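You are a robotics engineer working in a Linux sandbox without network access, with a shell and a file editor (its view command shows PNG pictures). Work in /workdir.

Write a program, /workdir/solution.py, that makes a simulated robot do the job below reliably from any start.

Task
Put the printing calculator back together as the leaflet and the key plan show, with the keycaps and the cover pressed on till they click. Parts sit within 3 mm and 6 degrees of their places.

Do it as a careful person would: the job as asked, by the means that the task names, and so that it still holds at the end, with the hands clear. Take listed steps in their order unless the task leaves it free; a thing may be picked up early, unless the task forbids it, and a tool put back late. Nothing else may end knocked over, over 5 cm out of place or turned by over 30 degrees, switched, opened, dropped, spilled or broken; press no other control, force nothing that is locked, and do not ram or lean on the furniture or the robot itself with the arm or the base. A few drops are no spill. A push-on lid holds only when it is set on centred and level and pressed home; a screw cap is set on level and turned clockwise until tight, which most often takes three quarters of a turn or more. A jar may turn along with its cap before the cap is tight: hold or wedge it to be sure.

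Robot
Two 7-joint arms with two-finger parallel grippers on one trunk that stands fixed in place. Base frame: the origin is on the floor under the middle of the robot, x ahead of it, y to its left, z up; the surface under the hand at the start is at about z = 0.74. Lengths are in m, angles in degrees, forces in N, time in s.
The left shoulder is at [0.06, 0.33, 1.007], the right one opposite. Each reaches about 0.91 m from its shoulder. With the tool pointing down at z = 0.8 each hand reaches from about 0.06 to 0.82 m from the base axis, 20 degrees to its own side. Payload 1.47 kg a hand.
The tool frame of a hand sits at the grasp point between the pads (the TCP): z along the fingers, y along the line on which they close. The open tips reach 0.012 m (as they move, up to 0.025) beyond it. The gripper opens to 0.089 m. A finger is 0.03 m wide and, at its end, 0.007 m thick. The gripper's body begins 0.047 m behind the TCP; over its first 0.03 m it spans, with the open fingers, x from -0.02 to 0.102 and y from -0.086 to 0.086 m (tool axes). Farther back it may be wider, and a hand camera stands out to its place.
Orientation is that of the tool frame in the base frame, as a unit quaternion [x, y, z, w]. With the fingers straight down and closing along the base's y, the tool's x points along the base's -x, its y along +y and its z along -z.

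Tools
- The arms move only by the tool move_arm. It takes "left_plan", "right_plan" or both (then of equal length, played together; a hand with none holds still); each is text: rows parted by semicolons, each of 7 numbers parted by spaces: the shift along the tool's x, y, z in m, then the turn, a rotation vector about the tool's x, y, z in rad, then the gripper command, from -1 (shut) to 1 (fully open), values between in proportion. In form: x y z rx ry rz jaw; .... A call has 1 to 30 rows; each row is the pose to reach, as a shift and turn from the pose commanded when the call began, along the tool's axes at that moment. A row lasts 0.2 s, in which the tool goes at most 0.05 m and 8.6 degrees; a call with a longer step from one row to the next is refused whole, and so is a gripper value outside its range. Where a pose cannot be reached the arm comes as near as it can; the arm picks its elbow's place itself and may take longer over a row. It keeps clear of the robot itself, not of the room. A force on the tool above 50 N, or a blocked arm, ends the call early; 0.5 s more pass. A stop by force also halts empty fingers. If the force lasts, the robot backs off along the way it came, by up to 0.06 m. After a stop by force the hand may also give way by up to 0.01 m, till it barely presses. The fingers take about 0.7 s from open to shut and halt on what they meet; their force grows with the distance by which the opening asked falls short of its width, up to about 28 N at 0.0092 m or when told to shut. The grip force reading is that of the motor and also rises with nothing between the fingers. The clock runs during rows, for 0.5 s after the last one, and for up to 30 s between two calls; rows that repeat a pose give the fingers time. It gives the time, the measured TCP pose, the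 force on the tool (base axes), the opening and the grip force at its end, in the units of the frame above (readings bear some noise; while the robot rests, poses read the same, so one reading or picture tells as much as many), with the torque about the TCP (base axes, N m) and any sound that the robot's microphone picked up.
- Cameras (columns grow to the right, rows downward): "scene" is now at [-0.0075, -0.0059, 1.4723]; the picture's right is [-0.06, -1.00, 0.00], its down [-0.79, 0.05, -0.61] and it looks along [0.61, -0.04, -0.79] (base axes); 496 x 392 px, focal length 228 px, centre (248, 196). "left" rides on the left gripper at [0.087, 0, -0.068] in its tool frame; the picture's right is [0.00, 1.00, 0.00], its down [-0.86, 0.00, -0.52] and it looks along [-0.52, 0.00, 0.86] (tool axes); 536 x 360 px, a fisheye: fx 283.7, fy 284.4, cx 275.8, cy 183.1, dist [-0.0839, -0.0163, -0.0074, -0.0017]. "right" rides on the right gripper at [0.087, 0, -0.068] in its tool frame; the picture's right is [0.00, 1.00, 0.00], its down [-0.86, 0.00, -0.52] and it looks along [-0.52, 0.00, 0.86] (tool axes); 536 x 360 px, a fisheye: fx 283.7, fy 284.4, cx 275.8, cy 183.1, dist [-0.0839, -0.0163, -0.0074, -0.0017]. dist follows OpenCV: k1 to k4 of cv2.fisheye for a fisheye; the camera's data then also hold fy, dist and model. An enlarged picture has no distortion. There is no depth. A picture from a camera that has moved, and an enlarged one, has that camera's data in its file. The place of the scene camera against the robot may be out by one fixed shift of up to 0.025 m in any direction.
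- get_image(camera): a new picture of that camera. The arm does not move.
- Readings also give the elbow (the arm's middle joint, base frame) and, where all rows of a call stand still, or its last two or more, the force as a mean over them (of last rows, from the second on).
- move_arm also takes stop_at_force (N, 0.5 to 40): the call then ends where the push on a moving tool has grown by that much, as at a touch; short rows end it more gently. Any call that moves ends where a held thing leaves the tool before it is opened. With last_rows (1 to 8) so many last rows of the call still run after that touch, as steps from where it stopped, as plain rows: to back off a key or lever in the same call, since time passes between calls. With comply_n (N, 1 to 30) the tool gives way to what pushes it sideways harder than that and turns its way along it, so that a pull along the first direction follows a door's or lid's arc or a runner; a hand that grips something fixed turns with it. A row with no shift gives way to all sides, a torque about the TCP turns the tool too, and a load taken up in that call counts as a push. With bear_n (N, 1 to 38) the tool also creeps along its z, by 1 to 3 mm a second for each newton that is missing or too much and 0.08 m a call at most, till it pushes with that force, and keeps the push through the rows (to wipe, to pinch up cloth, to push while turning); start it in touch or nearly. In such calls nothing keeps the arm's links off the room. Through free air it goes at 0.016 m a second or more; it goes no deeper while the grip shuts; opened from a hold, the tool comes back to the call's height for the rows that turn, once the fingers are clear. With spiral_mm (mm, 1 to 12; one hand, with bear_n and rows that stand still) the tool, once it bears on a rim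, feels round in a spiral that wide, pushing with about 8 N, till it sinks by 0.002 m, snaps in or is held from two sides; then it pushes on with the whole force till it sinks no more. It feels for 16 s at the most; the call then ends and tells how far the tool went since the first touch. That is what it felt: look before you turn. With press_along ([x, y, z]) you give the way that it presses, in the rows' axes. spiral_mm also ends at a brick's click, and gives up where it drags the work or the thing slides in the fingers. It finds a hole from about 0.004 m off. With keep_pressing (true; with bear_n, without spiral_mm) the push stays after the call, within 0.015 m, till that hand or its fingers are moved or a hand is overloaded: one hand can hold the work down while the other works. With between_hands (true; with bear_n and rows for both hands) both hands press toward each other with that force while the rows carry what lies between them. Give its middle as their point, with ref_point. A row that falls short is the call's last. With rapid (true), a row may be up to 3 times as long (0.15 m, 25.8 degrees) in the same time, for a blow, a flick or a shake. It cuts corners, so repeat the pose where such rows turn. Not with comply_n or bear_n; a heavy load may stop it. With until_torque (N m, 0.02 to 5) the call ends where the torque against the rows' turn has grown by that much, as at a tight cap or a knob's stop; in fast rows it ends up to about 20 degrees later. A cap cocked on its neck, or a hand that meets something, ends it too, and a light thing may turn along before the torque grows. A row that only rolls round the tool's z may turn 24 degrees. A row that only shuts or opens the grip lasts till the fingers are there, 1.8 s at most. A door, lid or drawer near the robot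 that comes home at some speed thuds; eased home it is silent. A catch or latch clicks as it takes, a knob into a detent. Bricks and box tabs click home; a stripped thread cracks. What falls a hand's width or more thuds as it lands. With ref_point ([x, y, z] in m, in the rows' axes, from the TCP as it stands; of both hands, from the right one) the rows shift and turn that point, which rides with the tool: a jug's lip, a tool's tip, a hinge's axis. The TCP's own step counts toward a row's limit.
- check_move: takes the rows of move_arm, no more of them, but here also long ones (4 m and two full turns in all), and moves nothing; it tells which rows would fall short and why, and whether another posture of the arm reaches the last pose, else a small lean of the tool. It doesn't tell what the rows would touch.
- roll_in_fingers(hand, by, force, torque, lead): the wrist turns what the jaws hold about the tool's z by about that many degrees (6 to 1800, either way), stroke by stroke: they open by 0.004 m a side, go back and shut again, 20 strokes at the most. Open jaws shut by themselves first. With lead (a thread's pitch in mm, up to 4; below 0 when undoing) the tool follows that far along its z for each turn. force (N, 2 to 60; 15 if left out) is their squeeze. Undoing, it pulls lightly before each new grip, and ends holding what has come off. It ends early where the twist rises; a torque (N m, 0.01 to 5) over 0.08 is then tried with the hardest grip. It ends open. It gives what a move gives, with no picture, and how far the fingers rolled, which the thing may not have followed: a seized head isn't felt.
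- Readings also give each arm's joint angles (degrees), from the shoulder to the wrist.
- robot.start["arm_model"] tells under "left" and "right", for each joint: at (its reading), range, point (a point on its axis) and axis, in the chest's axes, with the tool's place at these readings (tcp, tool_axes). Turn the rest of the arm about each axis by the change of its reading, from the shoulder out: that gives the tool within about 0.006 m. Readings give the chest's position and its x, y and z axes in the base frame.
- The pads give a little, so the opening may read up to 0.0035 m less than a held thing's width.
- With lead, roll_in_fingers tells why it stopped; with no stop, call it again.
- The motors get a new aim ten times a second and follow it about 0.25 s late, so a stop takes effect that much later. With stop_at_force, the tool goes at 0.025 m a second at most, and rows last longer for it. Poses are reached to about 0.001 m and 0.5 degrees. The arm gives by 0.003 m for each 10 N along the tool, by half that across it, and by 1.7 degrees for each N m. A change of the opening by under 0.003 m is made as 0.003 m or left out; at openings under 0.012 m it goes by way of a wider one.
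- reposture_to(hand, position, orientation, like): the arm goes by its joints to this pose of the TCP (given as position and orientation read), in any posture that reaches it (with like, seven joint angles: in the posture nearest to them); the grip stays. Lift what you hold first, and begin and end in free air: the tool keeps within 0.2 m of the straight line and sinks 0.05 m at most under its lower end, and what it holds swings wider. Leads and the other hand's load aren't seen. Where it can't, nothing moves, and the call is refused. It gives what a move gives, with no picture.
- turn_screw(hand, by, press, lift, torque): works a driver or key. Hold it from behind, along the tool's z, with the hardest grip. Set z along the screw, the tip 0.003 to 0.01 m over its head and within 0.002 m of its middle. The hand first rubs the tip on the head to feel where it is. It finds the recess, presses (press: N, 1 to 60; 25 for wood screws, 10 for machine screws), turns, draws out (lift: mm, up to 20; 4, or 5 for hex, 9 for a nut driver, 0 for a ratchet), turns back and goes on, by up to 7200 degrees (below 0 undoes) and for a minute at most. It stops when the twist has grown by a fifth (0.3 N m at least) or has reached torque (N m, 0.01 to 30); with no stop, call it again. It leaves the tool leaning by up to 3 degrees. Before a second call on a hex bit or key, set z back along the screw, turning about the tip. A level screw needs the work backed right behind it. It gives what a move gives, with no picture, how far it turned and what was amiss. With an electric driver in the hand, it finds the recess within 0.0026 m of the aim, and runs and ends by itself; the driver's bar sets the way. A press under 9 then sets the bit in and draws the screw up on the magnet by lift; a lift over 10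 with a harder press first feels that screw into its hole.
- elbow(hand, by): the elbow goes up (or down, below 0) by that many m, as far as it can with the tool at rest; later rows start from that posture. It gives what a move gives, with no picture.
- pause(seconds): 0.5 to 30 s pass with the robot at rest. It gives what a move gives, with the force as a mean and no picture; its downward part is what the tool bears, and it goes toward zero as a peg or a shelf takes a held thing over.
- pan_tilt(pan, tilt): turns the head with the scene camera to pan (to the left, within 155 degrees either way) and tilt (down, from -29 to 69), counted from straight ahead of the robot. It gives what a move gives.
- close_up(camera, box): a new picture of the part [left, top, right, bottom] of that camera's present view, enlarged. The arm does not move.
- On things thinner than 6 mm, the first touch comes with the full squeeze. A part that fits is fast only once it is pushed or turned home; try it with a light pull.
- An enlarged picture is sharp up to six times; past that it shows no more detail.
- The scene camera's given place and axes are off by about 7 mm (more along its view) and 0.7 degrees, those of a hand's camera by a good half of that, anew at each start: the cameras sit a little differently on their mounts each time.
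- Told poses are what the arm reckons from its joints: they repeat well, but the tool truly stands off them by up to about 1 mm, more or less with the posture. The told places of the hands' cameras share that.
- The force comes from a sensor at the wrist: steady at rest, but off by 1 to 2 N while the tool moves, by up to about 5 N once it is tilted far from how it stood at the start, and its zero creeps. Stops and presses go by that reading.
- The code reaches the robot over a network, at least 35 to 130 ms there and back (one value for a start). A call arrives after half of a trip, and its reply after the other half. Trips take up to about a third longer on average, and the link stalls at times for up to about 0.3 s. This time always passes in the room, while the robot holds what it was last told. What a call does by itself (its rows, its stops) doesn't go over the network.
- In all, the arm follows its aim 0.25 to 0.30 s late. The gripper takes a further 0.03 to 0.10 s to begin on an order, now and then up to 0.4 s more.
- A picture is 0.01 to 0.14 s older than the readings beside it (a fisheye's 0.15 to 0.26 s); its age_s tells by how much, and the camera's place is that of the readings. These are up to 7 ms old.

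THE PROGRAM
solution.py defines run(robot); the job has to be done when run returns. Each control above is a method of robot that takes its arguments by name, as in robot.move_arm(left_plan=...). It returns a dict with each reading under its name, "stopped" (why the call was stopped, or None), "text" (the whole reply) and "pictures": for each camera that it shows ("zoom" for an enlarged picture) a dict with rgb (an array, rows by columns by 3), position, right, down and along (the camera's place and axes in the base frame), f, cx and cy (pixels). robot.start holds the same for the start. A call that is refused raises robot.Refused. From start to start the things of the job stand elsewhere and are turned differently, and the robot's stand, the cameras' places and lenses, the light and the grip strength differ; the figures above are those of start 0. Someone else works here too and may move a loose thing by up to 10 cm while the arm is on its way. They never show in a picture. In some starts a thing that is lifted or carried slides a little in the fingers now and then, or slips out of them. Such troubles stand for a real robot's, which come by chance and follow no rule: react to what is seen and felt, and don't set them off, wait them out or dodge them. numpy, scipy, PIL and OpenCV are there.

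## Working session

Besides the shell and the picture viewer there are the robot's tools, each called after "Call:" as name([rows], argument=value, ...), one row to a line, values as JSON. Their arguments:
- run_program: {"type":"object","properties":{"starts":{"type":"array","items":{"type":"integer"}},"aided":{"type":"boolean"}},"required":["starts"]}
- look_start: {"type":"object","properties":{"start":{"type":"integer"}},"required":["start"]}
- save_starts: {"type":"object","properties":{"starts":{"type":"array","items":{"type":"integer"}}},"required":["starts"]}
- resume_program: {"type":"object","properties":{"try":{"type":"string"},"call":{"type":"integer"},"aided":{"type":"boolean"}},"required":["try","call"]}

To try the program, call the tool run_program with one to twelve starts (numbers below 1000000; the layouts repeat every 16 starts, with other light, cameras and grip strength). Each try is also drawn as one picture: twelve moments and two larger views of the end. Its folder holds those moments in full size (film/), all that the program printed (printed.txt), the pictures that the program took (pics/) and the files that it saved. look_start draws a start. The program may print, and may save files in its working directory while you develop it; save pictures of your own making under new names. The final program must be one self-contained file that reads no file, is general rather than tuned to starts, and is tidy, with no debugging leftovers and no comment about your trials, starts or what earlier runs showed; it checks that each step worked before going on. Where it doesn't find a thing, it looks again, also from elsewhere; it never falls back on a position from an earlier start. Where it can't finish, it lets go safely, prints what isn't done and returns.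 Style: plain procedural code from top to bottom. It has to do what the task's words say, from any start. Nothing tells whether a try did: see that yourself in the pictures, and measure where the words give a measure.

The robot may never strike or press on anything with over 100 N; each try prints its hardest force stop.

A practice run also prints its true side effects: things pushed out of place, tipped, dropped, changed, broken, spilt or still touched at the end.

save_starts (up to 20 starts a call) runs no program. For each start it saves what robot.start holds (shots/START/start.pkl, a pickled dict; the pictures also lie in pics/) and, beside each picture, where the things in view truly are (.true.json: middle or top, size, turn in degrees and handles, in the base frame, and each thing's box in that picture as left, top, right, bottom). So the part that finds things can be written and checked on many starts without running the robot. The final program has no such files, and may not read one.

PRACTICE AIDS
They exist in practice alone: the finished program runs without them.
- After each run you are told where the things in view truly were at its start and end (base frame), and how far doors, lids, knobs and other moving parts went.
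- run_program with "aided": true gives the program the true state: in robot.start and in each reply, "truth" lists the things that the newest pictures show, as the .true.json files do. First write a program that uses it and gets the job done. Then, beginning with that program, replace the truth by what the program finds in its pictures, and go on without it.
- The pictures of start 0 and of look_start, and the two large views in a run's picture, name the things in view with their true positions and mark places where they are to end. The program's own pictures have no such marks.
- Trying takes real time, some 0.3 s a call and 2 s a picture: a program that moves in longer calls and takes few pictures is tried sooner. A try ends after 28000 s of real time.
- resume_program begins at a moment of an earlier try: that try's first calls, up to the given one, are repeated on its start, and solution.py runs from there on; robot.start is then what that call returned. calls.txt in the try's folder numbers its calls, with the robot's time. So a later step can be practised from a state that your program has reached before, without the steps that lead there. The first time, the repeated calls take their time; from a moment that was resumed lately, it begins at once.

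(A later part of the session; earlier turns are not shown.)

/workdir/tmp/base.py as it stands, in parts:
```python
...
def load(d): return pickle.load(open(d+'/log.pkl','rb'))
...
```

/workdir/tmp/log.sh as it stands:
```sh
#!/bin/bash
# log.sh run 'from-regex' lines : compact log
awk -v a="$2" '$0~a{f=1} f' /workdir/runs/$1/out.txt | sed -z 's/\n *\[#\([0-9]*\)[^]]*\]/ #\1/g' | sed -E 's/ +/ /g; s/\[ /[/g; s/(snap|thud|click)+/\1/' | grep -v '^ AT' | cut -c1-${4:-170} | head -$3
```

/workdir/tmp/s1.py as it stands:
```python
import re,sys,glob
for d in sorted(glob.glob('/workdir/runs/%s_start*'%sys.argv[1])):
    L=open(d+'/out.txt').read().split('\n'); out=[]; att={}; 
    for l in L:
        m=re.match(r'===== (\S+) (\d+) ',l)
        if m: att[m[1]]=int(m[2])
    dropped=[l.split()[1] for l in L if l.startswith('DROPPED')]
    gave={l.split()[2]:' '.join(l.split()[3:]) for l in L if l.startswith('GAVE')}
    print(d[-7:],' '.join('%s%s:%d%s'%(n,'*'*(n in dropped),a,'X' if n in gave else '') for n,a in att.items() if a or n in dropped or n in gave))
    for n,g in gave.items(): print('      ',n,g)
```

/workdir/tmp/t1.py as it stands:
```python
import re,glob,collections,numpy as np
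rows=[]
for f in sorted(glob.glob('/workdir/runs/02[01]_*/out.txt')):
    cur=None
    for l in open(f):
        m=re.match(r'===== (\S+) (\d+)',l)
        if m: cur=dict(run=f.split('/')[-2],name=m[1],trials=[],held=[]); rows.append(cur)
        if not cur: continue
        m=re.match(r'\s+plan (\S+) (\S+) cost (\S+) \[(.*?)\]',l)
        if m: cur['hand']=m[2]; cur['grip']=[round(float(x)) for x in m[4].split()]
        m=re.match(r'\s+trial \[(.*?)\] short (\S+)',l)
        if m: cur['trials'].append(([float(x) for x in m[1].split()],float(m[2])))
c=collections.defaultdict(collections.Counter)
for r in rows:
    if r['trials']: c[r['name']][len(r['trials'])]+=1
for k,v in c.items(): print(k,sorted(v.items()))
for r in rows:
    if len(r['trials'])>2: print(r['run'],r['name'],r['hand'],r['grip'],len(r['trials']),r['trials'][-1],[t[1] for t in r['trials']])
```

Call:
run_program(starts=[80,66,67,68,69,70,71,72,73])

```text
start 80: the program ran to its end; ended at 943 s after 698 calls; force stops 0; side effects: none; picture: runs/022_start80/film.png
truly, at the start (base frame, m): printing calculator middle [0.545, 0.0, 0.765], turned -90.0 degrees; platen roller middle [0.523, -0.156, 0.751], turned 69.0 degrees; ink cartridge middle [0.618, -0.264, 0.751], turned 113.0 degrees; tally roll middle [0.468, -0.415, 0.764], turned 0.0 degrees; number keycap middle [0.457, 0.298, 0.747], turned -180.0 degrees; number keycap middle [0.551, 0.42, 0.747], turned -39.0 degrees; number keycap middle [0.43, 0.252, 0.747], turned 34.0 degrees; number keycap middle [0.518, 0.298, 0.747], turned 9.0 degrees; number keycap middle [0.408, 0.169, 0.747], turned -5.0 degrees; number keycap middle [0.595, 0.123, 0.747], turned 92.0 degrees; number keycap middle [0.438,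 0.212, 0.747], turned 115.0 degrees; number keycap middle [0.385, 0.076, 0.747], turned -138.0 degrees; number keycap middle [0.713, 0.088, 0.747], turned -178.0 degrees; number keycap middle [0.535, 0.245, 0.747], turned 59.0 degrees; number keycap middle [0.646, 0.147, 0.747], turned -52.0 degrees; number keycap middle [0.57, 0.197, 0.747], turned -78.0 degrees
truly, at the end (base frame, m): printing calculator middle [0.545, 0.0, 0.765], turned -90.0 degrees; platen roller middle [0.576, 0.026, 0.784], turned 90.0 degrees; ink cartridge middle [0.576, -0.044, 0.781], turned -90.0 degrees; tally roll middle [0.639, 0.024, 0.794], turned 90.0 degrees; number keycap middle [0.497, 0.031, 0.78], turned -90.0 degrees; number keycap middle [0.443, 0.031, 0.78], turned -90.0 degrees; number keycap middle [0.47, 0.058, 0.78], turned -91.0 degrees; number keycap middle [0.524, 0.031, 0.78], turned -91.0 degrees; number keycap middle [0.47, 0.004, 0.78], turned -90.0 degrees; number keycap middle [0.524, 0.058, 0.78], turned -90.0 degrees; number keycap middle [0.443, 0.004, 0.78], turned -90.0 degrees; number keycap middle [0.497, 0.058, 0.78], turned -90.0 degrees; number keycap middle [0.524, 0.004, 0.78], turned -90.0 degrees; number keycap middle [0.47, 0.031, 0.78], turned -90.0 degrees; number keycap middle [0.443, 0.058, 0.78], turned -90.0 degrees; number keycap middle [0.497, 0.004, 0.78], turned -90.0 degrees
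All parts are in their seats.

start 66: the program ran to its end; ended at 1021 s after 721 calls; force stops 0; side effects: none; picture: runs/022_start66/film.png
truly, at the start (base frame, m): printing calculator middle [0.602, -0.012, 0.765], turned -90.0 degrees; platen roller middle [0.732, -0.197, 0.748], turned -49.0 degrees; ink cartridge middle [0.775, 0.093, 0.751], turned -179.0 degrees; tally roll middle [0.633, -0.356, 0.766], turned -28.0 degrees; number keycap middle [0.469, 0.299, 0.747], turned 69.0 degrees; number keycap middle [0.626, 0.112, 0.747], turned -21.0 degrees; number keycap middle [0.594, 0.216, 0.747], turned 135.0 degrees; number keycap middle [0.68, 0.202, 0.747], turned 133.0 degrees; number keycap middle [0.542, 0.154, 0.747], turned -19.0 degrees; number keycap middle [0.543, 0.196, 0.747], turned -71.0 degrees; number keycap middle [0.806, 0.193, 0.747], turned 77.0 degrees; number keycap middle [0.697, 0.275, 0.747], turned 166.0 degrees; number keycap middle [0.808, 0.148, 0.747], turned 102.0 degrees; number keycap middle [0.696, 0.122, 0.747], turned 86.0 degrees; number keycap middle [0.608, 0.263, 0.747], turned 89.0 degrees; number keycap middle [0.65, 0.347, 0.747], turned 19.0 degrees
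truly, at the end (base frame, m): printing calculator middle [0.602, -0.012, 0.765], turned -90.0 degrees; platen roller middle [0.633, 0.013, 0.784], turned 90.0 degrees; ink cartridge middle [0.633, -0.056, 0.781], turned 90.0 degrees; tally roll middle [0.693, 0.012, 0.794], turned -90.0 degrees; number keycap middle [0.554, 0.019, 0.78], turned -89.0 degrees; number keycap middle [0.5, 0.019, 0.78], turned -90.0 degrees; number keycap middle [0.527, 0.046, 0.78], turned -90.0 degrees; number keycap middle [0.581, 0.019, 0.78], turned -90.0 degrees; number keycap middle [0.527, -0.008, 0.78], turned -90.0 degrees; number keycap middle [0.581, 0.046, 0.78], turned -90.0 degrees; number keycap middle [0.5, -0.008, 0.78], turned -90.0 degrees; number keycap middle [0.554, 0.046, 0.78], turned -90.0 degrees; number keycap middle [0.581, -0.008, 0.78], turned -90.0 degrees; number keycap middle [0.527, 0.019, 0.78], turned -92.0 degrees; number keycap middle [0.5, 0.046, 0.78], turned -90.0 degrees; number keycap middle [0.554, -0.008, 0.78], turned -90.0 degrees
All parts are in their seats.

start 67: the program ran to its end; ended at 933 s after 708 calls; force stops 0; side effects: none; picture: runs/022_start67/film.png
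truly, at the start (base frame, m): printing calculator middle [0.647, 0.063, 0.765], turned -95.0 degrees; platen roller middle [0.5, -0.265, 0.748], turned -170.0 degrees; ink cartridge middle [0.76, 0.196, 0.751], turned -12.0 degrees; tally roll middle [0.498, -0.13, 0.764], turned -1.0 degrees; number keycap middle [0.55, 0.217, 0.747], turned 60.0 degrees; number keycap middle [0.808, 0.132, 0.747], turned 11.0 degrees; number keycap middle [0.526, 0.3, 0.747], turned 146.0 degrees; number keycap middle [0.658, 0.392, 0.747], turned -40.0 degrees; number keycap middle [0.503, 0.419, 0.747], turned -36.0 degrees; number keycap middle [0.653, 0.317, 0.747], turned 106.0 degrees; number keycap middle [0.583, 0.266, 0.747], turned -51.0 degrees; number keycap middle [0.663, 0.212, 0.747], turned 115.0 degrees; number keycap middle [0.519, -0.059, 0.747], turned -152.0 degrees; number keycap middle [0.488, 0.114, 0.747], turned 127.0 degrees; number keycap middle [0.739, 0.339, 0.747], turned -11.0 degrees; number keycap middle [0.592, 0.217, 0.747], turned -83.0 degrees
truly, at the end (base frame, m): printing calculator middle [0.647, 0.063, 0.765], turned -95.0 degrees; platen roller middle [0.679, 0.086, 0.784], turned -95.0 degrees; ink cartridge middle [0.674, 0.016, 0.781], turned -94.0 degrees; tally roll middle [0.741, 0.08, 0.794], turned 85.0 degrees; number keycap middle [0.601, 0.098, 0.78], turned -95.0 degrees; number keycap middle [0.548, 0.103, 0.78], turned -94.0 degrees; number keycap middle [0.577, 0.127, 0.78], turned -95.0 degrees; number keycap middle [0.628, 0.096, 0.78], turned -95.0 degrees; number keycap middle [0.572, 0.073, 0.78], turned -95.0 degrees; number keycap middle [0.631, 0.123, 0.78], turned -94.0 degrees; number keycap middle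 [0.545, 0.076, 0.78], turned -95.0 degrees; number keycap middle [0.604, 0.125, 0.78], turned -95.0 degrees; number keycap middle [0.626, 0.069, 0.78], turned -94.0 degrees; number keycap middle [0.575, 0.1, 0.78], turned -95.0 degrees; number keycap middle [0.55, 0.129, 0.78], turned -94.0 degrees; number keycap middle [0.599, 0.071, 0.78], turned -94.0 degrees
All parts are in their seats.

start 68: the program ran to its end; ended at 1065 s after 756 calls; force stops 0; side effects: none; picture: runs/022_start68/film.png
truly, at the start (base frame, m): printing calculator middle [0.697, -0.073, 0.765], turned -89.0 degrees; platen roller middle [0.843, -0.266, 0.748], turned -59.0 degrees; ink cartridge middle [0.569, -0.207, 0.751], turned -154.0 degrees; tally roll middle [0.535, -0.294, 0.764], turned -19.0 degrees; number keycap middle [0.61, 0.164, 0.747], turned 162.0 degrees; number keycap middle [0.773, 0.072, 0.747], turned 70.0 degrees; number keycap middle [0.617, 0.108, 0.747], turned 87.0 degrees; number keycap middle [0.768, 0.295, 0.747], turned -78.0 degrees; number keycap middle [0.678, 0.351, 0.747], turned 67.0 degrees; number keycap middle [0.533, 0.047, 0.747], turned -6.0 degrees; number keycap middle [0.527, -0.007, 0.747], turned 19.0 degrees; number keycap middle [0.866, 0.111, 0.747], turned -114.0 degrees; number keycap middle [0.687, 0.082, 0.747], turned -103.0 degrees; number keycap middle [0.671, 0.146, 0.747], turned 57.0 degrees; number keycap middle [0.624, 0.22, 0.747], turned 170.0 degrees; number keycap middle [0.706, 0.302, 0.747], turned 132.0 degrees
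truly, at the end (base frame, m): printing calculator middle [0.697, -0.073, 0.765], turned -89.0 degrees; platen roller middle [0.728, -0.047, 0.784], turned -89.0 degrees; ink cartridge middle [0.729, -0.116, 0.781], turned -89.0 degrees; tally roll middle [0.79, -0.047, 0.794], turned -89.0 degrees; number keycap middle [0.649, -0.042, 0.78], turned -89.0 degrees; number keycap middle [0.595, -0.043, 0.78], turned -90.0 degrees; number keycap middle [0.621, -0.015, 0.78], turned -90.0 degrees; number keycap middle [0.676, -0.042, 0.78], turned -89.0 degrees; number keycap middle [0.622, -0.069, 0.78], turned -88.0 degrees; number keycap middle [0.675, -0.015, 0.78], turned -89.0 degrees; number keycap middle [0.595, -0.07, 0.78], turned -90.0 degrees; number keycap middle [0.648, -0.015, 0.78], turned -90.0 degrees; number keycap middle [0.676, -0.069, 0.78], turned -89.0 degrees; number keycap middle [0.622, -0.042, 0.78], turned -90.0 degrees; number keycap middle [0.594, -0.016, 0.78], turned -89.0 degrees; number keycap middle [0.649, -0.069, 0.78], turned -89.0 degrees
All parts are in their seats.

start 69: the program ran to its end; ended at 976 s after 730 calls; force stops 0; side effects: none; picture: runs/022_start69/film.png
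truly, at the start (base frame, m): printing calculator middle [0.585, -0.103, 0.765], turned -92.0 degrees; platen roller middle [0.398, -0.011, 0.748], turned 83.0 degrees; ink cartridge middle [0.504, -0.501, 0.751], turned -139.0 degrees; tally roll middle [0.591, -0.25, 0.764], turned -27.0 degrees; number keycap middle [0.537, 0.032, 0.747], turned 138.0 degrees; number keycap middle [0.53, 0.111, 0.747], turned 172.0 degrees; number keycap middle [0.486, 0.048, 0.747], turned 28.0 degrees; number keycap middle [0.398, 0.339, 0.747], turned -19.0 degrees; number keycap middle [0.659, 0.114, 0.747], turned -121.0 degrees; number keycap middle [0.416, 0.146, 0.747], turned -137.0 degrees; number keycap middle [0.533, 0.244, 0.747], turned 177.0 degrees; number keycap middle [0.456, 0.24, 0.747], turned -42.0 degrees; number keycap middle [0.412, -0.096, 0.747], turned -127.0 degrees; number keycap middle [0.672, 0.281, 0.747], turned 141.0 degrees; number keycap middle [0.672, 0.185, 0.747], turned -132.0 degrees; number keycap middle [0.374, 0.082, 0.747], turned 160.0 degrees
truly, at the end (base frame, m): printing calculator middle [0.585, -0.103, 0.765], turned -92.0 degrees; platen roller middle [0.617, -0.079, 0.784], turned 88.0 degrees; ink cartridge middle [0.614, -0.148, 0.781], turned -92.0 degrees; tally roll middle [0.679, -0.083, 0.794], turned -93.0 degrees; number keycap middle [0.538, -0.07, 0.78], turned -92.0 degrees; number keycap middle [0.484, -0.068, 0.78], turned -92.0 degrees; number keycap middle [0.512, -0.042, 0.78], turned -92.0 degrees; number keycap middle [0.565, -0.071, 0.78], turned -92.0 degrees; number keycap middle [0.51, -0.096, 0.78], turned -93.0 degrees; number keycap middle [0.566, -0.044, 0.78], turned -92.0 degrees; number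 keycap middle [0.483, -0.095, 0.78], turned -93.0 degrees; number keycap middle [0.539, -0.043, 0.78], turned -92.0 degrees; number keycap middle [0.564, -0.098, 0.78], turned -92.0 degrees; number keycap middle [0.511, -0.069, 0.78], turned -92.0 degrees; number keycap middle [0.485, -0.041, 0.78], turned -92.0 degrees; number keycap middle [0.537, -0.097, 0.78], turned -92.0 degrees
All parts are in their seats.

start 70: the program ran to its end; ended at 1444 s after 1029 calls; force stops 0; side effects: none; picture: runs/022_start70/film.png
truly, at the start (base frame, m): printing calculator middle [0.807, -0.027, 0.765], turned 179.0 degrees; platen roller middle [0.75, -0.319, 0.748], turned -136.0 degrees; ink cartridge middle [0.803, -0.21, 0.751], turned -71.0 degrees; tally roll middle [0.544, -0.225, 0.764], turned 20.0 degrees; number keycap middle [0.648, 0.143, 0.747], turned 106.0 degrees; number keycap middle [0.636, -0.121, 0.747], turned 89.0 degrees; number keycap middle [0.611, 0.233, 0.747], turned -1.0 degrees; number keycap middle [0.589, 0.056, 0.747], turned -100.0 degrees; number keycap middle [0.773, 0.276, 0.747], turned -112.0 degrees; number keycap middle [0.523, 0.299, 0.747], turned 82.0 degrees; number keycap middle [0.56, 0.211, 0.747], turned 145.0 degrees; number keycap middle [0.582, 0.01, 0.747], turned -80.0 degrees; number keycap middle [0.665, -0.173, 0.747], turned -99.0 degrees; number keycap middle [0.677, -0.007, 0.747], turned 147.0 degrees; number keycap middle [0.662, 0.083, 0.747], turned -148.0 degrees; number keycap middle [0.661, 0.19, 0.747], turned 159.0 degrees
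truly, at the end (base frame, m): printing calculator middle [0.657, -0.037, 0.765], turned 175.0 degrees; platen roller middle [0.68, -0.07, 0.784], turned 175.0 degrees; ink cartridge middle [0.611, -0.064, 0.781], turned -5.0 degrees; tally roll middle [0.672, -0.132, 0.794], turned 174.0 degrees; number keycap middle [0.693, 0.008, 0.78], turned 175.0 degrees; number keycap middle [0.698, 0.062, 0.78], turned 174.0 degrees; number keycap middle [0.722, 0.032, 0.78], turned 174.0 degrees; number keycap middle [0.69, -0.019, 0.78], turned 175.0 degrees; number keycap middle [0.668, 0.037, 0.78], turned 175.0 degrees; number keycap middle [0.717, -0.021, 0.78], turned 174.0 degrees; number keycap middle [0.671, 0.064, 0.78], turned 175.0 degrees; number keycap middle [0.72, 0.005, 0.78], turned 175.0 degrees; number keycap middle [0.663, -0.016, 0.78], turned 175.0 degrees; number keycap middle [0.695, 0.035, 0.78], turned 175.0 degrees; number keycap middle [0.725, 0.059, 0.78], turned 174.0 degrees; number keycap middle [0.666, 0.011, 0.78], turned 175.0 degrees
All parts are in their seats.

start 71: the program ran to its end; ended at 982 s after 721 calls; force stops 0; side effects: none; picture: runs/022_start71/film.png
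truly, at the start (base frame, m): printing calculator middle [0.515, -0.059, 0.765], turned -94.0 degrees; platen roller middle [0.696, -0.147, 0.748], turned -122.0 degrees; ink cartridge middle [0.592, -0.205, 0.751], turned 81.0 degrees; tally roll middle [0.712, -0.306, 0.764], turned 167.0 degrees; number keycap middle [0.463, 0.064, 0.747], turned 62.0 degrees; number keycap middle [0.507, 0.066, 0.747], turned -137.0 degrees; number keycap middle [0.625, 0.212, 0.747], turned 132.0 degrees; number keycap middle [0.566, 0.234, 0.747], turned -42.0 degrees; number keycap middle [0.705, -0.024, 0.747], turned -104.0 degrees; number keycap middle [0.529, 0.183, 0.747], turned 172.0 degrees; number keycap middle [0.575, 0.179, 0.747], turned 155.0 degrees; number keycap middle [0.557, 0.071, 0.747], turned 71.0 degrees; number keycap middle [0.356, -0.064, 0.747], turned 130.0 degrees; number keycap middle [0.458, 0.287, 0.747], turned -84.0 degrees; number keycap middle [0.619, 0.321, 0.747], turned -28.0 degrees; number keycap middle [0.419, 0.113, 0.747], turned -147.0 degrees
truly, at the end (base frame, m): printing calculator middle [0.515, -0.059, 0.765], turned -94.0 degrees; platen roller middle [0.548, -0.037, 0.784], turned -94.0 degrees; ink cartridge middle [0.543, -0.105, 0.781], turned 86.0 degrees; tally roll middle [0.611, -0.042, 0.794], turned 86.0 degrees; number keycap middle [0.47, -0.025, 0.78], turned -93.0 degrees; number keycap middle [0.416, -0.021, 0.78], turned -94.0 degrees; number keycap middle [0.445, 0.004, 0.78], turned -94.0 degrees; number keycap middle [0.497, -0.027, 0.78], turned -94.0 degrees; number keycap middle [0.441, -0.05, 0.78], turned -93.0 degrees; number keycap middle [0.499, 0.0, 0.78], turned -94.0 degrees; number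 keycap middle [0.414, -0.048, 0.78], turned -95.0 degrees; number keycap middle [0.472, 0.002, 0.78], turned -94.0 degrees; number keycap middle [0.495, -0.054, 0.78], turned -94.0 degrees; number keycap middle [0.443, -0.023, 0.78], turned -94.0 degrees; number keycap middle [0.418, 0.006, 0.78], turned -94.0 degrees; number keycap middle [0.468, -0.052, 0.78], turned -94.0 degrees
All parts are in their seats.

start 72: the program ran to its end; ended at 996 s after 740 calls; force stops 0; side effects: none; picture: runs/022_start72/film.png
truly, at the start (base frame, m): printing calculator middle [0.556, -0.075, 0.765], turned -92.0 degrees; platen roller middle [0.503, -0.423, 0.75], turned 105.0 degrees; ink cartridge middle [0.403, -0.341, 0.751], turned -148.0 degrees; tally roll middle [0.445, -0.234, 0.766], turned 163.0 degrees; number keycap middle [0.41, 0.298, 0.747], turned 148.0 degrees; number keycap middle [0.529, 0.081, 0.747], turned -136.0 degrees; number keycap middle [0.653, 0.071, 0.747], turned -164.0 degrees; number keycap middle [0.522, 0.281, 0.747], turned -146.0 degrees; number keycap middle [0.479, 0.22, 0.747], turned 127.0 degrees; number keycap middle [0.618, 0.25, 0.747], turned 68.0 degrees; number keycap middle [0.564, 0.161, 0.747], turned 44.0 degrees; number keycap middle [0.589, 0.389, 0.747], turned 41.0 degrees; number keycap middle [0.611, 0.138, 0.747], turned -82.0 degrees; number keycap middle [0.378, -0.042, 0.747], turned -148.0 degrees; number keycap middle [0.58, 0.282, 0.747], turned 82.0 degrees; number keycap middle [0.385, 0.025, 0.747], turned -43.0 degrees
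truly, at the end (base frame, m): printing calculator middle [0.625, -0.057, 0.765], turned -92.0 degrees; tally roll middle [0.719, -0.036, 0.794], turned 88.0 degrees; number keycap middle [0.578, -0.025, 0.78], turned -93.0 degrees; number keycap middle [0.525, -0.023, 0.78], turned -92.0 degrees; number keycap middle [0.552, 0.003, 0.78], turned -92.0 degrees; number keycap middle [0.605, -0.025, 0.78], turned -92.0 degrees; number keycap middle [0.551, -0.051, 0.78], turned -94.0 degrees; number keycap middle [0.606, 0.001, 0.78], turned -92.0 degrees; number keycap middle [0.524, -0.05, 0.78], turned -92.0 degrees; number keycap middle [0.579, 0.002, 0.78], turned -92.0 degrees; number keycap middle [0.605, -0.052, 0.78], turned -92.0 degrees; number keycap middle [0.551, -0.024, 0.78], turned -92.0 degrees; number keycap middle [0.525, 0.004, 0.78], turned -92.0 degrees; number keycap middle [0.578, -0.052, 0.78], turned -92.0 degrees; printer cover middle [0.656, -0.058, 0.785], turned -92.0 degrees
All parts are in their seats.

start 73: the program ran to its end; ended at 886 s after 673 calls; force stops 0; side effects: none; picture: runs/022_start73/film.png
truly, at the start (base frame, m): printing calculator middle [0.484, -0.017, 0.765], turned -82.0 degrees; platen roller middle [0.324, -0.079, 0.748], turned -92.0 degrees; ink cartridge middle [0.527, -0.305, 0.751], turned 119.0 degrees; tally roll middle [0.674, -0.121, 0.764], turned -102.0 degrees; number keycap middle [0.503, 0.215, 0.747], turned -123.0 degrees; number keycap middle [0.324, 0.071, 0.747], turned 38.0 degrees; number keycap middle [0.654, 0.158, 0.747], turned -108.0 degrees; number keycap middle [0.335, 0.117, 0.747], turned -56.0 degrees; number keycap middle [0.394, 0.171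, 0.747], turned 104.0 degrees; number keycap middle [0.454, 0.232, 0.747], turned -93.0 degrees; number keycap middle [0.517, 0.396, 0.747], turned 147.0 degrees; number keycap middle [0.427, 0.326, 0.747], turned 98.0 degrees; number keycap middle [0.507, 0.175, 0.747], turned 155.0 degrees; number keycap middle [0.392, 0.13, 0.747], turned -52.0 degrees; number keycap middle [0.567, 0.226, 0.747], turned -162.0 degrees; number keycap middle [0.651, 0.291, 0.747], turned 160.0 degrees
truly, at the end (base frame, m): printing calculator middle [0.484, -0.017, 0.765], turned -82.0 degrees; platen roller middle [0.511, 0.012, 0.784], turned -82.0 degrees; ink cartridge middle [0.521, -0.056, 0.781], turned -82.0 degrees; tally roll middle [0.574, 0.019, 0.794], turned -82.0 degrees; number keycap middle [0.432, 0.007, 0.78], turned -82.0 degrees; number keycap middle [0.379, 0.0, 0.78], turned -82.0 degrees; number keycap middle [0.402, 0.03, 0.78], turned -82.0 degrees; number keycap middle [0.459, 0.011, 0.78], turned -82.0 degrees; number keycap middle [0.409, -0.023, 0.78], turned -83.0 degrees; number keycap middle [0.456, 0.038, 0.78], turned -82.0 degrees; number keycap middle [0.383, -0.027, 0.78], turned -82.0 degrees; number keycap middle [0.429, 0.034, 0.78], turned -82.0 degrees; number keycap middle [0.463, -0.016, 0.78], turned -82.0 degrees; number keycap middle [0.406, 0.003, 0.78], turned -82.0 degrees; number keycap middle [0.375, 0.027, 0.78], turned -81.0 degrees; number keycap middle [0.436, -0.02, 0.78], turned -82.0 degrees
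All parts are in their seats.
```

```bash
cd /workdir; cp -r src old/src7; sed -i 's/02\[01\]_/022_/' tmp/t1.py; python tmp/t1.py; python tmp/s1.py 022 | cut -c1-200 | head -80; grep -h '!!STOP\|REFUSED\|GO FAILED' runs/022*/out.txt | cut -c1-200
```

```text
platen [(1, 6), (2, 2), (6, 1)]
cartridge [(1, 8), (3, 1)]
cover [(1, 9)]
roll [(1, 9)]
7 [(1, 9)]
8 [(1, 9)]
9 [(1, 9)]
4 [(1, 9)]
5 [(1, 9)]
6 [(1, 9)]
1 [(1, 9)]
2 [(1, 9)]
3 [(1, 9)]
0 [(1, 9)]
00 [(1, 9)]
. [(1, 9)]
022_start66 platen right [0, 0, 20, 0, 180, 0] 6 ([2.0, 0.0], 1.5) [13.3, 13.1, 13.8, 14.3, 13.4, 1.5]
022_start71 cartridge right [0, 0, 25, -180, 0, 0] 3 ([-1.0, 0.0], 0.6) [7.1, 7.6, 0.6]
start66 
start67 
start68 platen:1
start69 5:1
start70 6:1 1:1 2:1 3:1
start71 roll:1
start72 
start73 
start80 1:1
   !!STOP reposture_to 235.6 stopped (left hand): the held thing left the tool; the commanded pose is now the measured one [0.6834, 0.1269, 0.912] [0.229, -0.5794, 1.0108] [2.4, 3.3, 1.6] [-0.8, 0.1, 
   !!STOP reposture_to 878.4 stopped (left hand): the held thing left the tool; the commanded pose is now the measured one [0.6703, 0.1329, 0.9016] [0.2304, -0.5811, 1.0099] [0.0, -4.4, -1.1] [1.0, -0
   REFUSED [621.73 170.57 900.  ] [ 12.  17.   0. 140.   0. -30. -31.] [35.3, 13.8, -24.1, 124.2, -41.4, 15.6, -114.5]
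   !!STOP move_arm 996.7 stopped in row 5 (left hand): the held thing left the tool; the commanded pose is now the measured one [0.611, 0.2318, 0.8997] [0.2304, -0.58, 1.0101] [1.5, 0.0, -0.6] [1.4, 0
   !!STOP reposture_to 1132.6 stopped (left hand): the held thing left the tool; the commanded pose is now the measured one [0.7031, 0.0913, 0.9023] [0.23, -0.5806, 1.0111] [0.1, -2.1, -0.1] [1.2, 0.1
   REFUSED [340.12 361.02 958.67] [-26. -51.   0. 164.   0.  57. 104.] [45.8, -4.4, -29.0, 159.5, -32.5, -22.2, 149.2]
```

```bash
cd /workdir && tmp/log.sh 022_start68 '===== platen 0' 16 170; echo; tmp/log.sh 022_start69 '===== 5 0' 12 170; echo;  tmp/log.sh 022_start71 '===== roll 0' 12 170; echo; tmp/log.sh 022_start80 '===== 1 0' 12 170; echo;  tmp/log.sh 022_start66 '===== platen 0' 26 170
```

```text
===== platen 0 183.3
 direct 7.2419468477595235 aside 6.1474521867242995 tumbled False
 plan platen right cost 6.1 [4.02 0. 24.46 -0. -170. -0. ] [633. -66.] [419. 2.] [580. -480. 748.]
 spotted 0.9104330539703369
 located platen 1 share 0.78 [843.29 -263.97 748.22 -0.01 0. 121.05] off [-1.57 2.05 0.07] up [-0. 0. 1.] #19
 down short 0.4 r t 204.3 err [0.41 0.19 0.45] 0.22 F [0.1, 0.1, -0.1] gap 0.0234 q 
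 shut r t 205.5 err [0.41 0.09 0.55] 0.25 F [0.0, 0.3, -0.1] gap 0.0 q 
===== platen 1 208.4
 calculator found 0.9041666666666667
 rest 0.7937284111976624
survey: kept ['cover', 'roll', 'cartridge', '5', '2', '.', '3', '0', '9', '1', '00', '7', '4', '6', '8'] leads [('platen', [834.0, -346.0]), ('cap', [852.0, 109.0]), ('pl
 spotted 1.036933183670044
 located platen 1 share 0.81 [834.58 -346.93 748.07 -0. 0. 82.14] off [0.58 -0.93 0.07] up [-0. -0. 1.] #21
 direct 8.683064075523129 aside 7.997225171678805 tumbled False
 plan platen right cost 8.0 [8.32 0. 25.66 -0. -160. -0. ] [630. 96.] [379. 11.] [580. -480. 748.]
 spotted 0.9380168914794922

===== 5 0 492.5
 plan 5 right cost 3.2 [-0. 0. 26.08 0. 180. 0. ] [523. -80.] [469. 59.] [537.7 -69.89 787.46]
 spotted 0.19387437403202057
 located 5 1 share 0.00 [536.63 31.79 747.56 -0.01 -0.02 137.65] off [0. 0. 0.] up [-0. -0. 1.] #79
 read . 0.11 facing [0.85]
 FAILED 5
===== 5 1 509.0
 calculator found 0.9350912778904665
 rest 0.7010942101478577
survey: kept ['0', '00', '1', '3', '2', '.', '6'] leads [('cap', [608.0, 84.0]), ('cap', [762.0, -130.0])] #80
 spotted 0.6461713910102844
 located cap 1 share 0.53 [760.98 -130.75 749. -58.52 75.52 58.53] off [-0.52 -1.25 1.5 ] up [-1. 0. 0.] #81

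===== roll 0 312.7
 plan roll right cost 0.4 [0. 0. 18.77 127.28 127.28 -0. ] [578. 75.] [548. -32.] [610.63 -43.03 793.88]
 spotted 1.0073529481887817
 located roll 1 share 0.98 [712.88 -307.25 764.6 -0.01 0. 166.78] off [-0.22 0.38 0.23] up [-0. 0. 1.] #40
 down short 0.2 r t 322.6 err [0.12 0.35 0.23] 0.16 F [0.5, -0.6, -0.8] gap 0.0648 q 
 shut r t 324.1 err [0.22 0.25 0.33] 0.16 F [0.4, -0.8, -0.6] gap 0.0 q 
 FAILED roll
===== roll 1 327.0
 calculator found 0.9876796714579056
 rest 0.7301605939865112
survey: kept ['3', '6', '.', '1', '0', '2', '7', '00', '4', '8', '9', '5'] leads [('roll', [635.0, -250.0]), ('roll', [713.0, -307.0])] #41
 spotted 1.013567328453064

===== 1 0 613.4
 plan 1 left cost 2.1 [0. 0. 26.08 127.28 127.28 -0. ] [302. 136.] [419. 33.] [469.74 58.87 787.39]
 spotted []
 located 1 1 share 0.00 [429.49 253.33 747.54 -0. 0. 34.58] off [-0.03 0.54 -0. ] up [-0. 0. 1.] #97
 read . 0.11 facing [0.83]
 FAILED 1
===== 1 1 620.6
 calculator found 0.9414141414141414
 rest 0.6974593997001648
survey: kept ['0', '3', '2', '.', '00'] leads [('cap', [448.0, 307.0])] #98
 spotted 1.045344591140747
 located cap 1 share 1.00 [449.17 307.09 747.56 -0. 0. 29.02] off [1.17 0.09 0.06] up [-0. -0. 1.] #99

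===== platen 0 185.3
 plan platen right cost 0.9 [-0. 0. 20.04 0. 180. 0. ] [611. -60.] [594. 59.] [633.01 13.87 783.6 ]
 spotted 0.8096648454666138
 located platen 1 share 0.92 [731.96 -194.69 747.99 -3.56 1.68 131.43] off [-1.53 0.92 -0.11] up [-0.05 0. 1. ] #19
 down short -0.6 r t 198.8 err [-0.05 -0.04 -0.6 ] 0.16 F [0.4, 0.3, 1.0] gap 0.024 q 
 shut r t 200.2 err [0.05 -0.04 -0.3 ] 0.11 F [0.3, 0.1, 0.5] gap 0.0161 q 
 lifted r t 203.1 err [0.05 -0.14 -0.4 ] 0.11 F [0.0, 0.0, 0.2] gap 0.0161 q 
 arrived r t 209.8 err [0.07 -0.52 -0.44] 0.15 F [0.2, 0.0, 0.0] gap 0.0156 q 
 held platen share 0.70 (0.0, 0.0) change [-0.07 0.23 1.07 -0. 0.83 -0.41] #20
 calc share 0.79 change [0.46 -0.11 0.18 0.02 -0.09 0. ] #21
 held platen share 0.66 (0.0, 0.0) change [-0.4 -0.21 0.33 -0. -0.06 -0.03] #22
 calc share 0.75 change [0.11 -0.32 0.03 -0.01 -0.05 0.03] #23
 (stop [])
 trial [0. 0.] short 13.3 r t 215.7 err [0. 0. 0.] 0.00 F [-0.6, -0.4, 0.8] gap 0.0156 STOP q 
 (stop [])
 trial [1. 0.] short 13.1 r t 219.9 err [0. 0. 0.] 0.00 F [-0.8, -0.2, 0.3] gap 0.0156 STOP q 
 (stop [])
 trial [-1. 0.] short 13.8 r t 224.1 err [0. 0. 0.] 0.00 F [-0.2, 0.0, 0.5] gap 0.0156 STOP q 
 (stop [])
 trial [0. 0.8] short 14.3 r t 228.2 err [0. 0. 0.] 0.00 F [-0.3, 0.1, 0.4] gap 0.0156 STOP q 
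 held platen share 0.69 (0.0, 0.0) change [0.03 -0.02 0.13 -0. 0.08 -0.05] #24
 calc share 0.73 change [0.01 0.12 -0.19 0.02 -0. -0.03] #25
 (stop [])
 trial [0. -0.8] short 13.4 r t 233.0 err [0. 0. 0.] 0.00 F [0.5, 0.2, 1.5] gap 0.0156 STOP q 
 trial [2. 0.] short 1.5 r t 238.3 err [-0.39 -0.05 1.47] 0.38 F [1.3, 0.4, 2.6] gap 0.0156 q 
 calc share 0.74 change [-0.18 -0.02 -0.07 -0.02 0.01 0.02] #26
```

```bash
cd /workdir && grep -n -B7 -A12 '!!STOP' runs/022_start70/out.txt | grep -v '\[#' | cut -c1-190 | head -90
```

```text
101-   spotted 0.9928491711616516
102-   located 2 1 share 0.75 [677.48  -7.93 747.61  -0.03   0.02 146.59] off [0.07 1.19 0.07] up [-0.  0.  1.]
104-   read 2 0.98 facing [0.82]
105-   down short 0.3 l t 228.5 err [0.23 0.03 0.32] 0.29 F [0.5, -0.1, -0.2] gap 0.0255    q 
106-   shut l t 229.7 err [0.23 0.03 0.42] 0.29 F [0.5, 0.0, 0.3] gap 0.0179    q 
107-   lifted l t 232.5 err [0.33 0.23 0.32] 0.29 F [0.9, -0.1, -0.5] gap 0.0179    q 
108:   !!STOP reposture_to 235.6 stopped (left hand): the held thing left the tool; the commanded pose is now the measured one [0.6834, 0.1269, 0.912] [0.229, -0.5794, 1.0108] [2.4, 3.3, 1.6
109-   put down l t 235.6 err [0. 0. 0.] 0.00 F [2.4, 3.3, 1.6] gap 0.0 STOP   q 
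110-      AT [683.4 126.9 912. ] [19.0, 40.3, -0.9, 68.7, -0.2, 70.5, 3.5] stopped (left hand): the held thing left the tool; the commanded pose is now the measured one time: 235.6 | left_po
111-   calculator found 0.9339019189765458
112-   rest 0.8472223281860352
113-survey: kept ['cover', 'roll', 'cartridge', 'platen', '1', '9', '4', '8', '00', '.', '5', '3', '6', '7', '0'] leads [('cap', [685.0, 80.0])]
115-   spotted 0.9779950380325317
116-   located cap 1 share 0.98 [685.12  81.88 747.64   0.    -0.02 -10.11] off [0.12 1.38 0.14] up [0. 0. 1.]
118-   read 2 0.99 facing [1.]
119-draw near [-167.61    0.      0.  ] ['4', '8', '0', '2', '9']
120-   plan 4 left cost 0.1 [  0.     0.    22.58 127.28 127.28  -0.  ] [537.  42.] [465.  14.] [600.  300.  747.5]
--
445-   spotted 1.0182116031646729
446-   located 6 1 share 0.94 [662.06 189.51 747.95  -0.05   0.03 158.42] off [ 0.55 -0.07  0.27] up [-0.  0.  1.]
448-   read 6 0.96 facing [0.83]
449-   down short 0.5 l t 871.6 err [0.15 0.18 0.47] 0.17 F [1.8, 0.2, -0.6] gap 0.026    q 
450-   shut l t 872.8 err [0.25 0.18 0.57] 0.17 F [1.6, 0.4, -0.5] gap 0.0179    q 
451-   lifted l t 875.6 err [0.35 0.08 0.07] 0.17 F [1.3, -0.3, -0.8] gap 0.0179    q 
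452:   !!STOP reposture_to 878.4 stopped (left hand): the held thing left the tool; the commanded pose is now the measured one [0.6703, 0.1329, 0.9016] [0.2304, -0.5811, 1.0099] [0.0, -4.4, 
453-   arrived l t 878.4 err [0. 0. 0.] 0.00 F [0.0, -4.4, -1.1] gap 0.0 STOP   q 
454-      AT [670.3 132.9 901.6] [17.0, 37.3, 0.7, 75.2, 0.5, 67.6, -0.3] stopped (left hand): the held thing left the tool; the commanded pose is now the measured one time: 878.4 | left_pos
455-   put down l t 878.4 err [0. 0. 0.] 0.00 F [0.0, -4.4, -1.1] gap 0.0 STOP   q 
456-      AT [670.3 132.9 901.6] [17.0, 37.3, 0.7, 75.2, 0.5, 67.6, -0.3] stopped (left hand): the held thing left the tool; the commanded pose is now the measured one time: 878.4 | left_pos
457-   FAILED 6
458-===== 6 1 878.4
459-   calculator found 0.9251968503937008
460-   rest 0.8379542231559753
461-survey: kept ['1', '.', '00', '0', '3', '2'] leads [('cap', [655.0, 222.0])]
463-   spotted 0.9910362362861633
464-   located cap 1 share 1.00 [653.71 220.91 749.09 -12.17  89.4   12.11] off [-1.29 -0.59  1.59] up [-1. -0.  0.]
--
519-   spotted 1.0190744400024414
520-   located 1 1 share 1.00 [611.22 232.25 748.31   0.01  -0.02  -1.11] off [ 0.38 -0.31  0.62] up [0. 0. 1.]
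522-   read 1 0.99 facing [0.92]
523-   down short 0.1 l t 991.5 err [-0.22 -0.31  0.1 ] 0.24 F [1.3, -0.2, -0.3] gap 0.026    q 
524-   shut l t 992.7 err [-0.12 -0.31  0.2 ] 0.24 F [1.2, -0.1, 0.1] gap 0.0179    q 
525-   lifted l t 995.5 err [ 0.08  0.09 -0.2 ] 0.17 F [1.4, -0.1, -0.5] gap 0.0179    q 
526:   !!STOP move_arm 996.7 stopped in row 5 (left hand): the held thing left the tool; the commanded pose is now the measured one [0.611, 0.2318, 0.8997] [0.2304, -0.58, 1.0101] [1.5, 0.0,
527-   arrived l t 996.7 err [0. 0. 0.] 0.00 F [1.5, 0.0, -0.6] gap 0.0 STOP  thud q 
528-      AT [611.  231.8 899.7] [30.5, 25.3, -15.7, 96.6, -14.1, 64.7, 111.2] stopped in row 5 (left hand): the held thing left the tool; the commanded pose is now the measured one time: 99
529-   put down l t 996.7 err [0. 0. 0.] 0.00 F [1.5, 0.0, -0.6] gap 0.0 STOP  thud q 
530-      AT [611.  231.8 899.7] [30.5, 25.3, -15.7, 96.6, -14.1, 64.7, 111.2] stopped in row 5 (left hand): the held thing left the tool; the commanded pose is now the measured one time: 99
531-   FAILED 1
532-===== 1 1 996.7
533-   calculator found 0.9211538461538461
534-   rest 0.8469399213790894
535-survey: kept ['.', '0', '3', '2', '00'] leads [('cap', [596.0, 146.0])]
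537-   spotted 1.027146577835083
538-   located cap 1 share 1.00 [595.55 145.82 749.    86.25  30.43  30.41] off [-0.95 -0.68  1.5 ] up [ 0.  1. -0.]
--
603-   spotted 1.009236216545105
604-   located 2 1 share 0.87 [ 659.54  339.75  748.19   -0.02   -0.03 -100.22] off [-0.16 -0.08  0.3 ] up [0. 0. 1.]
606-   read 2 0.93 facing [0.82]
607-   down short 0.2 l t 1125.2 err [ 0.16 -0.07  0.23] 0.29 F [1.2, 0.0, -0.4] gap 0.026    q 
608-   shut l t 1126.4 err [ 0.16 -0.07  0.33] 0.29 F [1.1, 0.2, -0.3] gap 0.0179    q 
609-   lifted l t 1129.2 err [-0.24 -0.27 -0.07] 0.29 F [1.1, 0.1, -0.4] gap 0.0179    q 
610:   !!STOP reposture_to 1132.6 stopped (left hand): the held thing left the tool; the commanded pose is now the measured one [0.7031, 0.0913, 0.9023] [0.23, -0.5806, 1.0111] [0.1, -2.1, -
611-   arrived l t 1132.6 err [0. 0. 0.] 0.00 F [0.1, -2.1, -0.1] gap 0.0 STOP   q 
612-      AT [703.1  91.3 902.3] [19.8, 50.6, 0.9, 52.6, -0.5, 77.1, -59.9] stopped (left hand): the held thing left the tool; the commanded pose is now the measured one time: 1132.6 | left_
613-   put down l t 1132.6 err [0. 0. 0.] 0.00 F [0.1, -2.1, -0.1] gap 0.0 STOP   q 
614-      AT [703.1  91.3 902.3] [19.8, 50.6, 0.9, 52.6, -0.5, 77.1, -59.9] stopped (left hand): the held thing left the tool; the commanded pose is now the measured one time: 1132.6 | left_
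615-   FAILED 2
616-===== 2 1 1132.6
617-   calculator found 0.9198473282442748
618-   rest 0.8563500046730042
619-survey: kept ['.', '00', '0', '3'] leads [('cap', [708.0, 103.0])]
621-   spotted 0.8889729976654053
622-   located cap 1 share 1.00 [707.52 104.02 747.63  -0.01  -0.03  12.83] off [0.02 1.02 0.13] up [ 0. -0.  1.]
```

```bash
cd /workdir && python - <<'E'
import json,numpy as np
for n in range(16):
    T={}
    for c in ['scene','left','right']:
        for t in json.load(open(f'shots/{n}/pics/000_{c}.true.json'))['things']: T[tuple(t['centre'])]=t
    s=''
    for t in T.values():
        if t['name']!='number keycap': s+=' | %s %s %s'%(t['name'].split()[-1][:5],np.round(np.array(t['centre'][:2])*1000).astype(int).tolist(),t.get('yaw'))
    caps=np.array([t['centre'] for t in T.values() if t['name']=='number keycap'])*1000
    print(n,s,'| caps',caps.min(0)[:2].round(),caps.max(0)[:2].round())
E
cat tmp/p1.py | head -50; sed -n 1,30p runs/022_start72/out.txt | cut -c1-200
```

```text
0  | calcu [545, 0] -90.0 | rolle [523, -156] 69.0 | cartr [618, -264] 113.0 | roll [467, -415] 0.0 | caps [385.  76.] [713. 420.]
1  | calcu [594, -117] -92.0 | rolle [460, -278] 48.0 | cartr [724, -261] -169.0 | roll [504, -488] 156.0 | caps [431. -79.] [704. 326.]
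2  | calcu [602, -12] -90.0 | rolle [732, -197] -49.0 | cartr [775, 93] -179.0 | roll [633, -356] -28.0 | caps [469. 112.] [808. 347.]
3  | calcu [647, 63] -95.0 | rolle [500, -265] -170.0 | cartr [760, 196] -12.0 | roll [498, -130] -1.0 | caps [488. -59.] [808. 419.]
4  | calcu [697, -73] -89.0 | rolle [843, -266] -59.0 | cartr [569, -207] -154.0 | roll [535, -294] -19.0 | caps [527.  -7.] [866. 351.]
5  | calcu [585, -103] -92.0 | rolle [398, -11] 83.0 | cartr [504, -501] -139.0 | roll [591, -250] -27.0 | caps [374. -96.] [672. 339.]
6  | calcu [807, -27] 179.0 | rolle [750, -319] -136.0 | cartr [803, -210] -71.0 | roll [544, -225] 20.0 | caps [ 523. -173.] [773. 299.]
7  | calcu [515, -59] -94.0 | rolle [696, -147] -122.0 | cartr [592, -205] 81.0 | roll [712, -306] 167.0 | caps [356. -64.] [705. 321.]
8  | calcu [556, -75] -92.0 | rolle [503, -423] 105.0 | cartr [403, -341] -148.0 | roll [445, -234] 163.0 | caps [378. -42.] [653. 389.]
9  | calcu [484, -17] -82.0 | rolle [324, -79] -92.0 | cartr [527, -305] 119.0 | roll [674, -121] -102.0 | caps [324.  71.] [654. 396.]
10  | calcu [530, -151] 89.0 | rolle [343, -376] -32.0 | cartr [522, -513] 124.0 | roll [447, -455] -103.0 | caps [ 346. -155.] [680. 273.]
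11  | calcu [595, -50] -90.0 | rolle [405, -366] -62.0 | cartr [761, -196] 87.0 | roll [474, -182] -5.0 | cover [774, -326] 93.0 | caps [428. -58.] [666. 305.]
12  | calcu [593, -74] -91.0 | rolle [772, -51] -92.0 | cartr [675, -261] -43.0 | roll [755, -237] 131.0 | caps [423.  44.] [724. 288.]
13  | calcu [455, -59] 70.0 | rolle [350, -253] 10.0 | cartr [679, -246] -86.0 | roll [428, -529] 160.0 | caps [326. -27.] [663. 233.]
14  | calcu [581, -58] -94.0 | rolle [580, -289] -154.0 | cartr [435, -205] 2.0 | roll [712, -214] 13.0 | caps [461.  67.] [701. 343.]
15  | calcu [540, 64] -176.0 | rolle [720, -96] -156.0 | cartr [430, -149] -91.0 | roll [457, -247] 102.0 | caps [408.   0.] [747. 354.]
exec(open('/workdir/tmp/base.py').read())
JOBS=pickle.load(open('tmp/jobs.pkl','rb'))
def lean(t): return np.degrees(np.arccos(min(1,-t[2,2])))
def carry(job,way):
    if way is None: print('   no carry'); return False
    print('   carry',way.name,way.hand,'%.1f'%way.cost,way.start[:2,3].round(),way.goal[:2,3].round(),round(lean(way.goal@way.grip.pose)))
    job.loose[way.name]=way.goal; return True
def go(*a): return True
def measure_calculator(*a): return True
def grasp(job,way):
    print('   drag',way.hand,way.cost,lean(way.start@way.grip.pose)); job.calculator=way.goal@inv(HOLDER); return False
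for n,job in JOBS.items():
    if len(sys.argv)>1 and str(n) not in sys.argv[1:]: continue
    out=[];t0=time.time(); job.failed=[]
    print(n,seat_distance(job))
    if seat_distance(job)>FARTHEST_SEAT: draw_near(job)
    for name in SEATS:
        way=choose_way(job,name)
        if way is None: out.append(name[:4]+':NONE')
        else: out.append('%s:%s%.0f/%.0f'%(name[:4],way.hand[0],way.cost,lean(way.goal@way.grip.pose)))
        del job.loose[name]; job.fitted.append(name)
    print(n,'%.0fs'%(time.time()-t0),' '.join(out),flush=True)
   calculator found 0.9186295503211992
   rest 0.30316129326820374
   calculator found 0.9341500765696784
   calculator found 0.8717616580310881
   calculator found 0.9299065420560748
   calculator found 0.8488612836438924
   calculator found 0.7645875251509054
   calculator found 0.8294117647058824
calibrated left 52 6 [ -5.69  -0.4    6.8    0.27   0.37  -0.03 561.1  -73.15 -92.04   0.21] 17.182937032476865 [4.11 8.26 1.71 0.96 0.61 0.35]
   calculator found 0.8979591836734694
   rest 0.29804301261901855
   calculator found 0.9398625429553265
   calculator found 0.8906633906633906
   calculator found 0.9172185430463576
   calculator found 0.8551587301587301
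   calculator found 0.7591836734693878
   calculator found 0.8616144975288303
calibrated left 54 6 [ -1.19  -3.09   6.94   0.09   0.1    0.23 627.6  -56.89 -92.02  -0.01] 1.0028747220297032 [0.62 0.49 0.51 0.4  0.24 0.3 ]
   REFUSED [340.12 361.02 958.67] [-26. -51.   0. 164.   0.  57. 104.] [45.8, -4.4, -29.0, 159.5, -32.5, -22.2, 149.2]
   calculator found 0.9037138927097662
   calculator found 0.9710982658959537
   calculator found 0.7747489239598279
   calculator found 0.9168241965973535
   calculator found 0.8869143780290791
   calculator found 0.9456928838951311
calibrated right 51 6 [  1.12   0.24   2.29  -0.31  -0.19  -0.23 627.91 -56.57 -91.9    0.02] 0.7741271677420974 [0.28 0.35 0.3  0.36 0.23 0.21]
   calculator found 0.9055793991416309
scene sees (array([611.84, -52.76, 743.45,   0.45,   0.16, -92.17]), array([612.24, -52.76, 742.91,   0.44,   0.14, -92.18]))
scene mount [  1.88 -13.29  12.6   -0.19   0.13  -0.44]
   calculator found 0.9092920353982301
```

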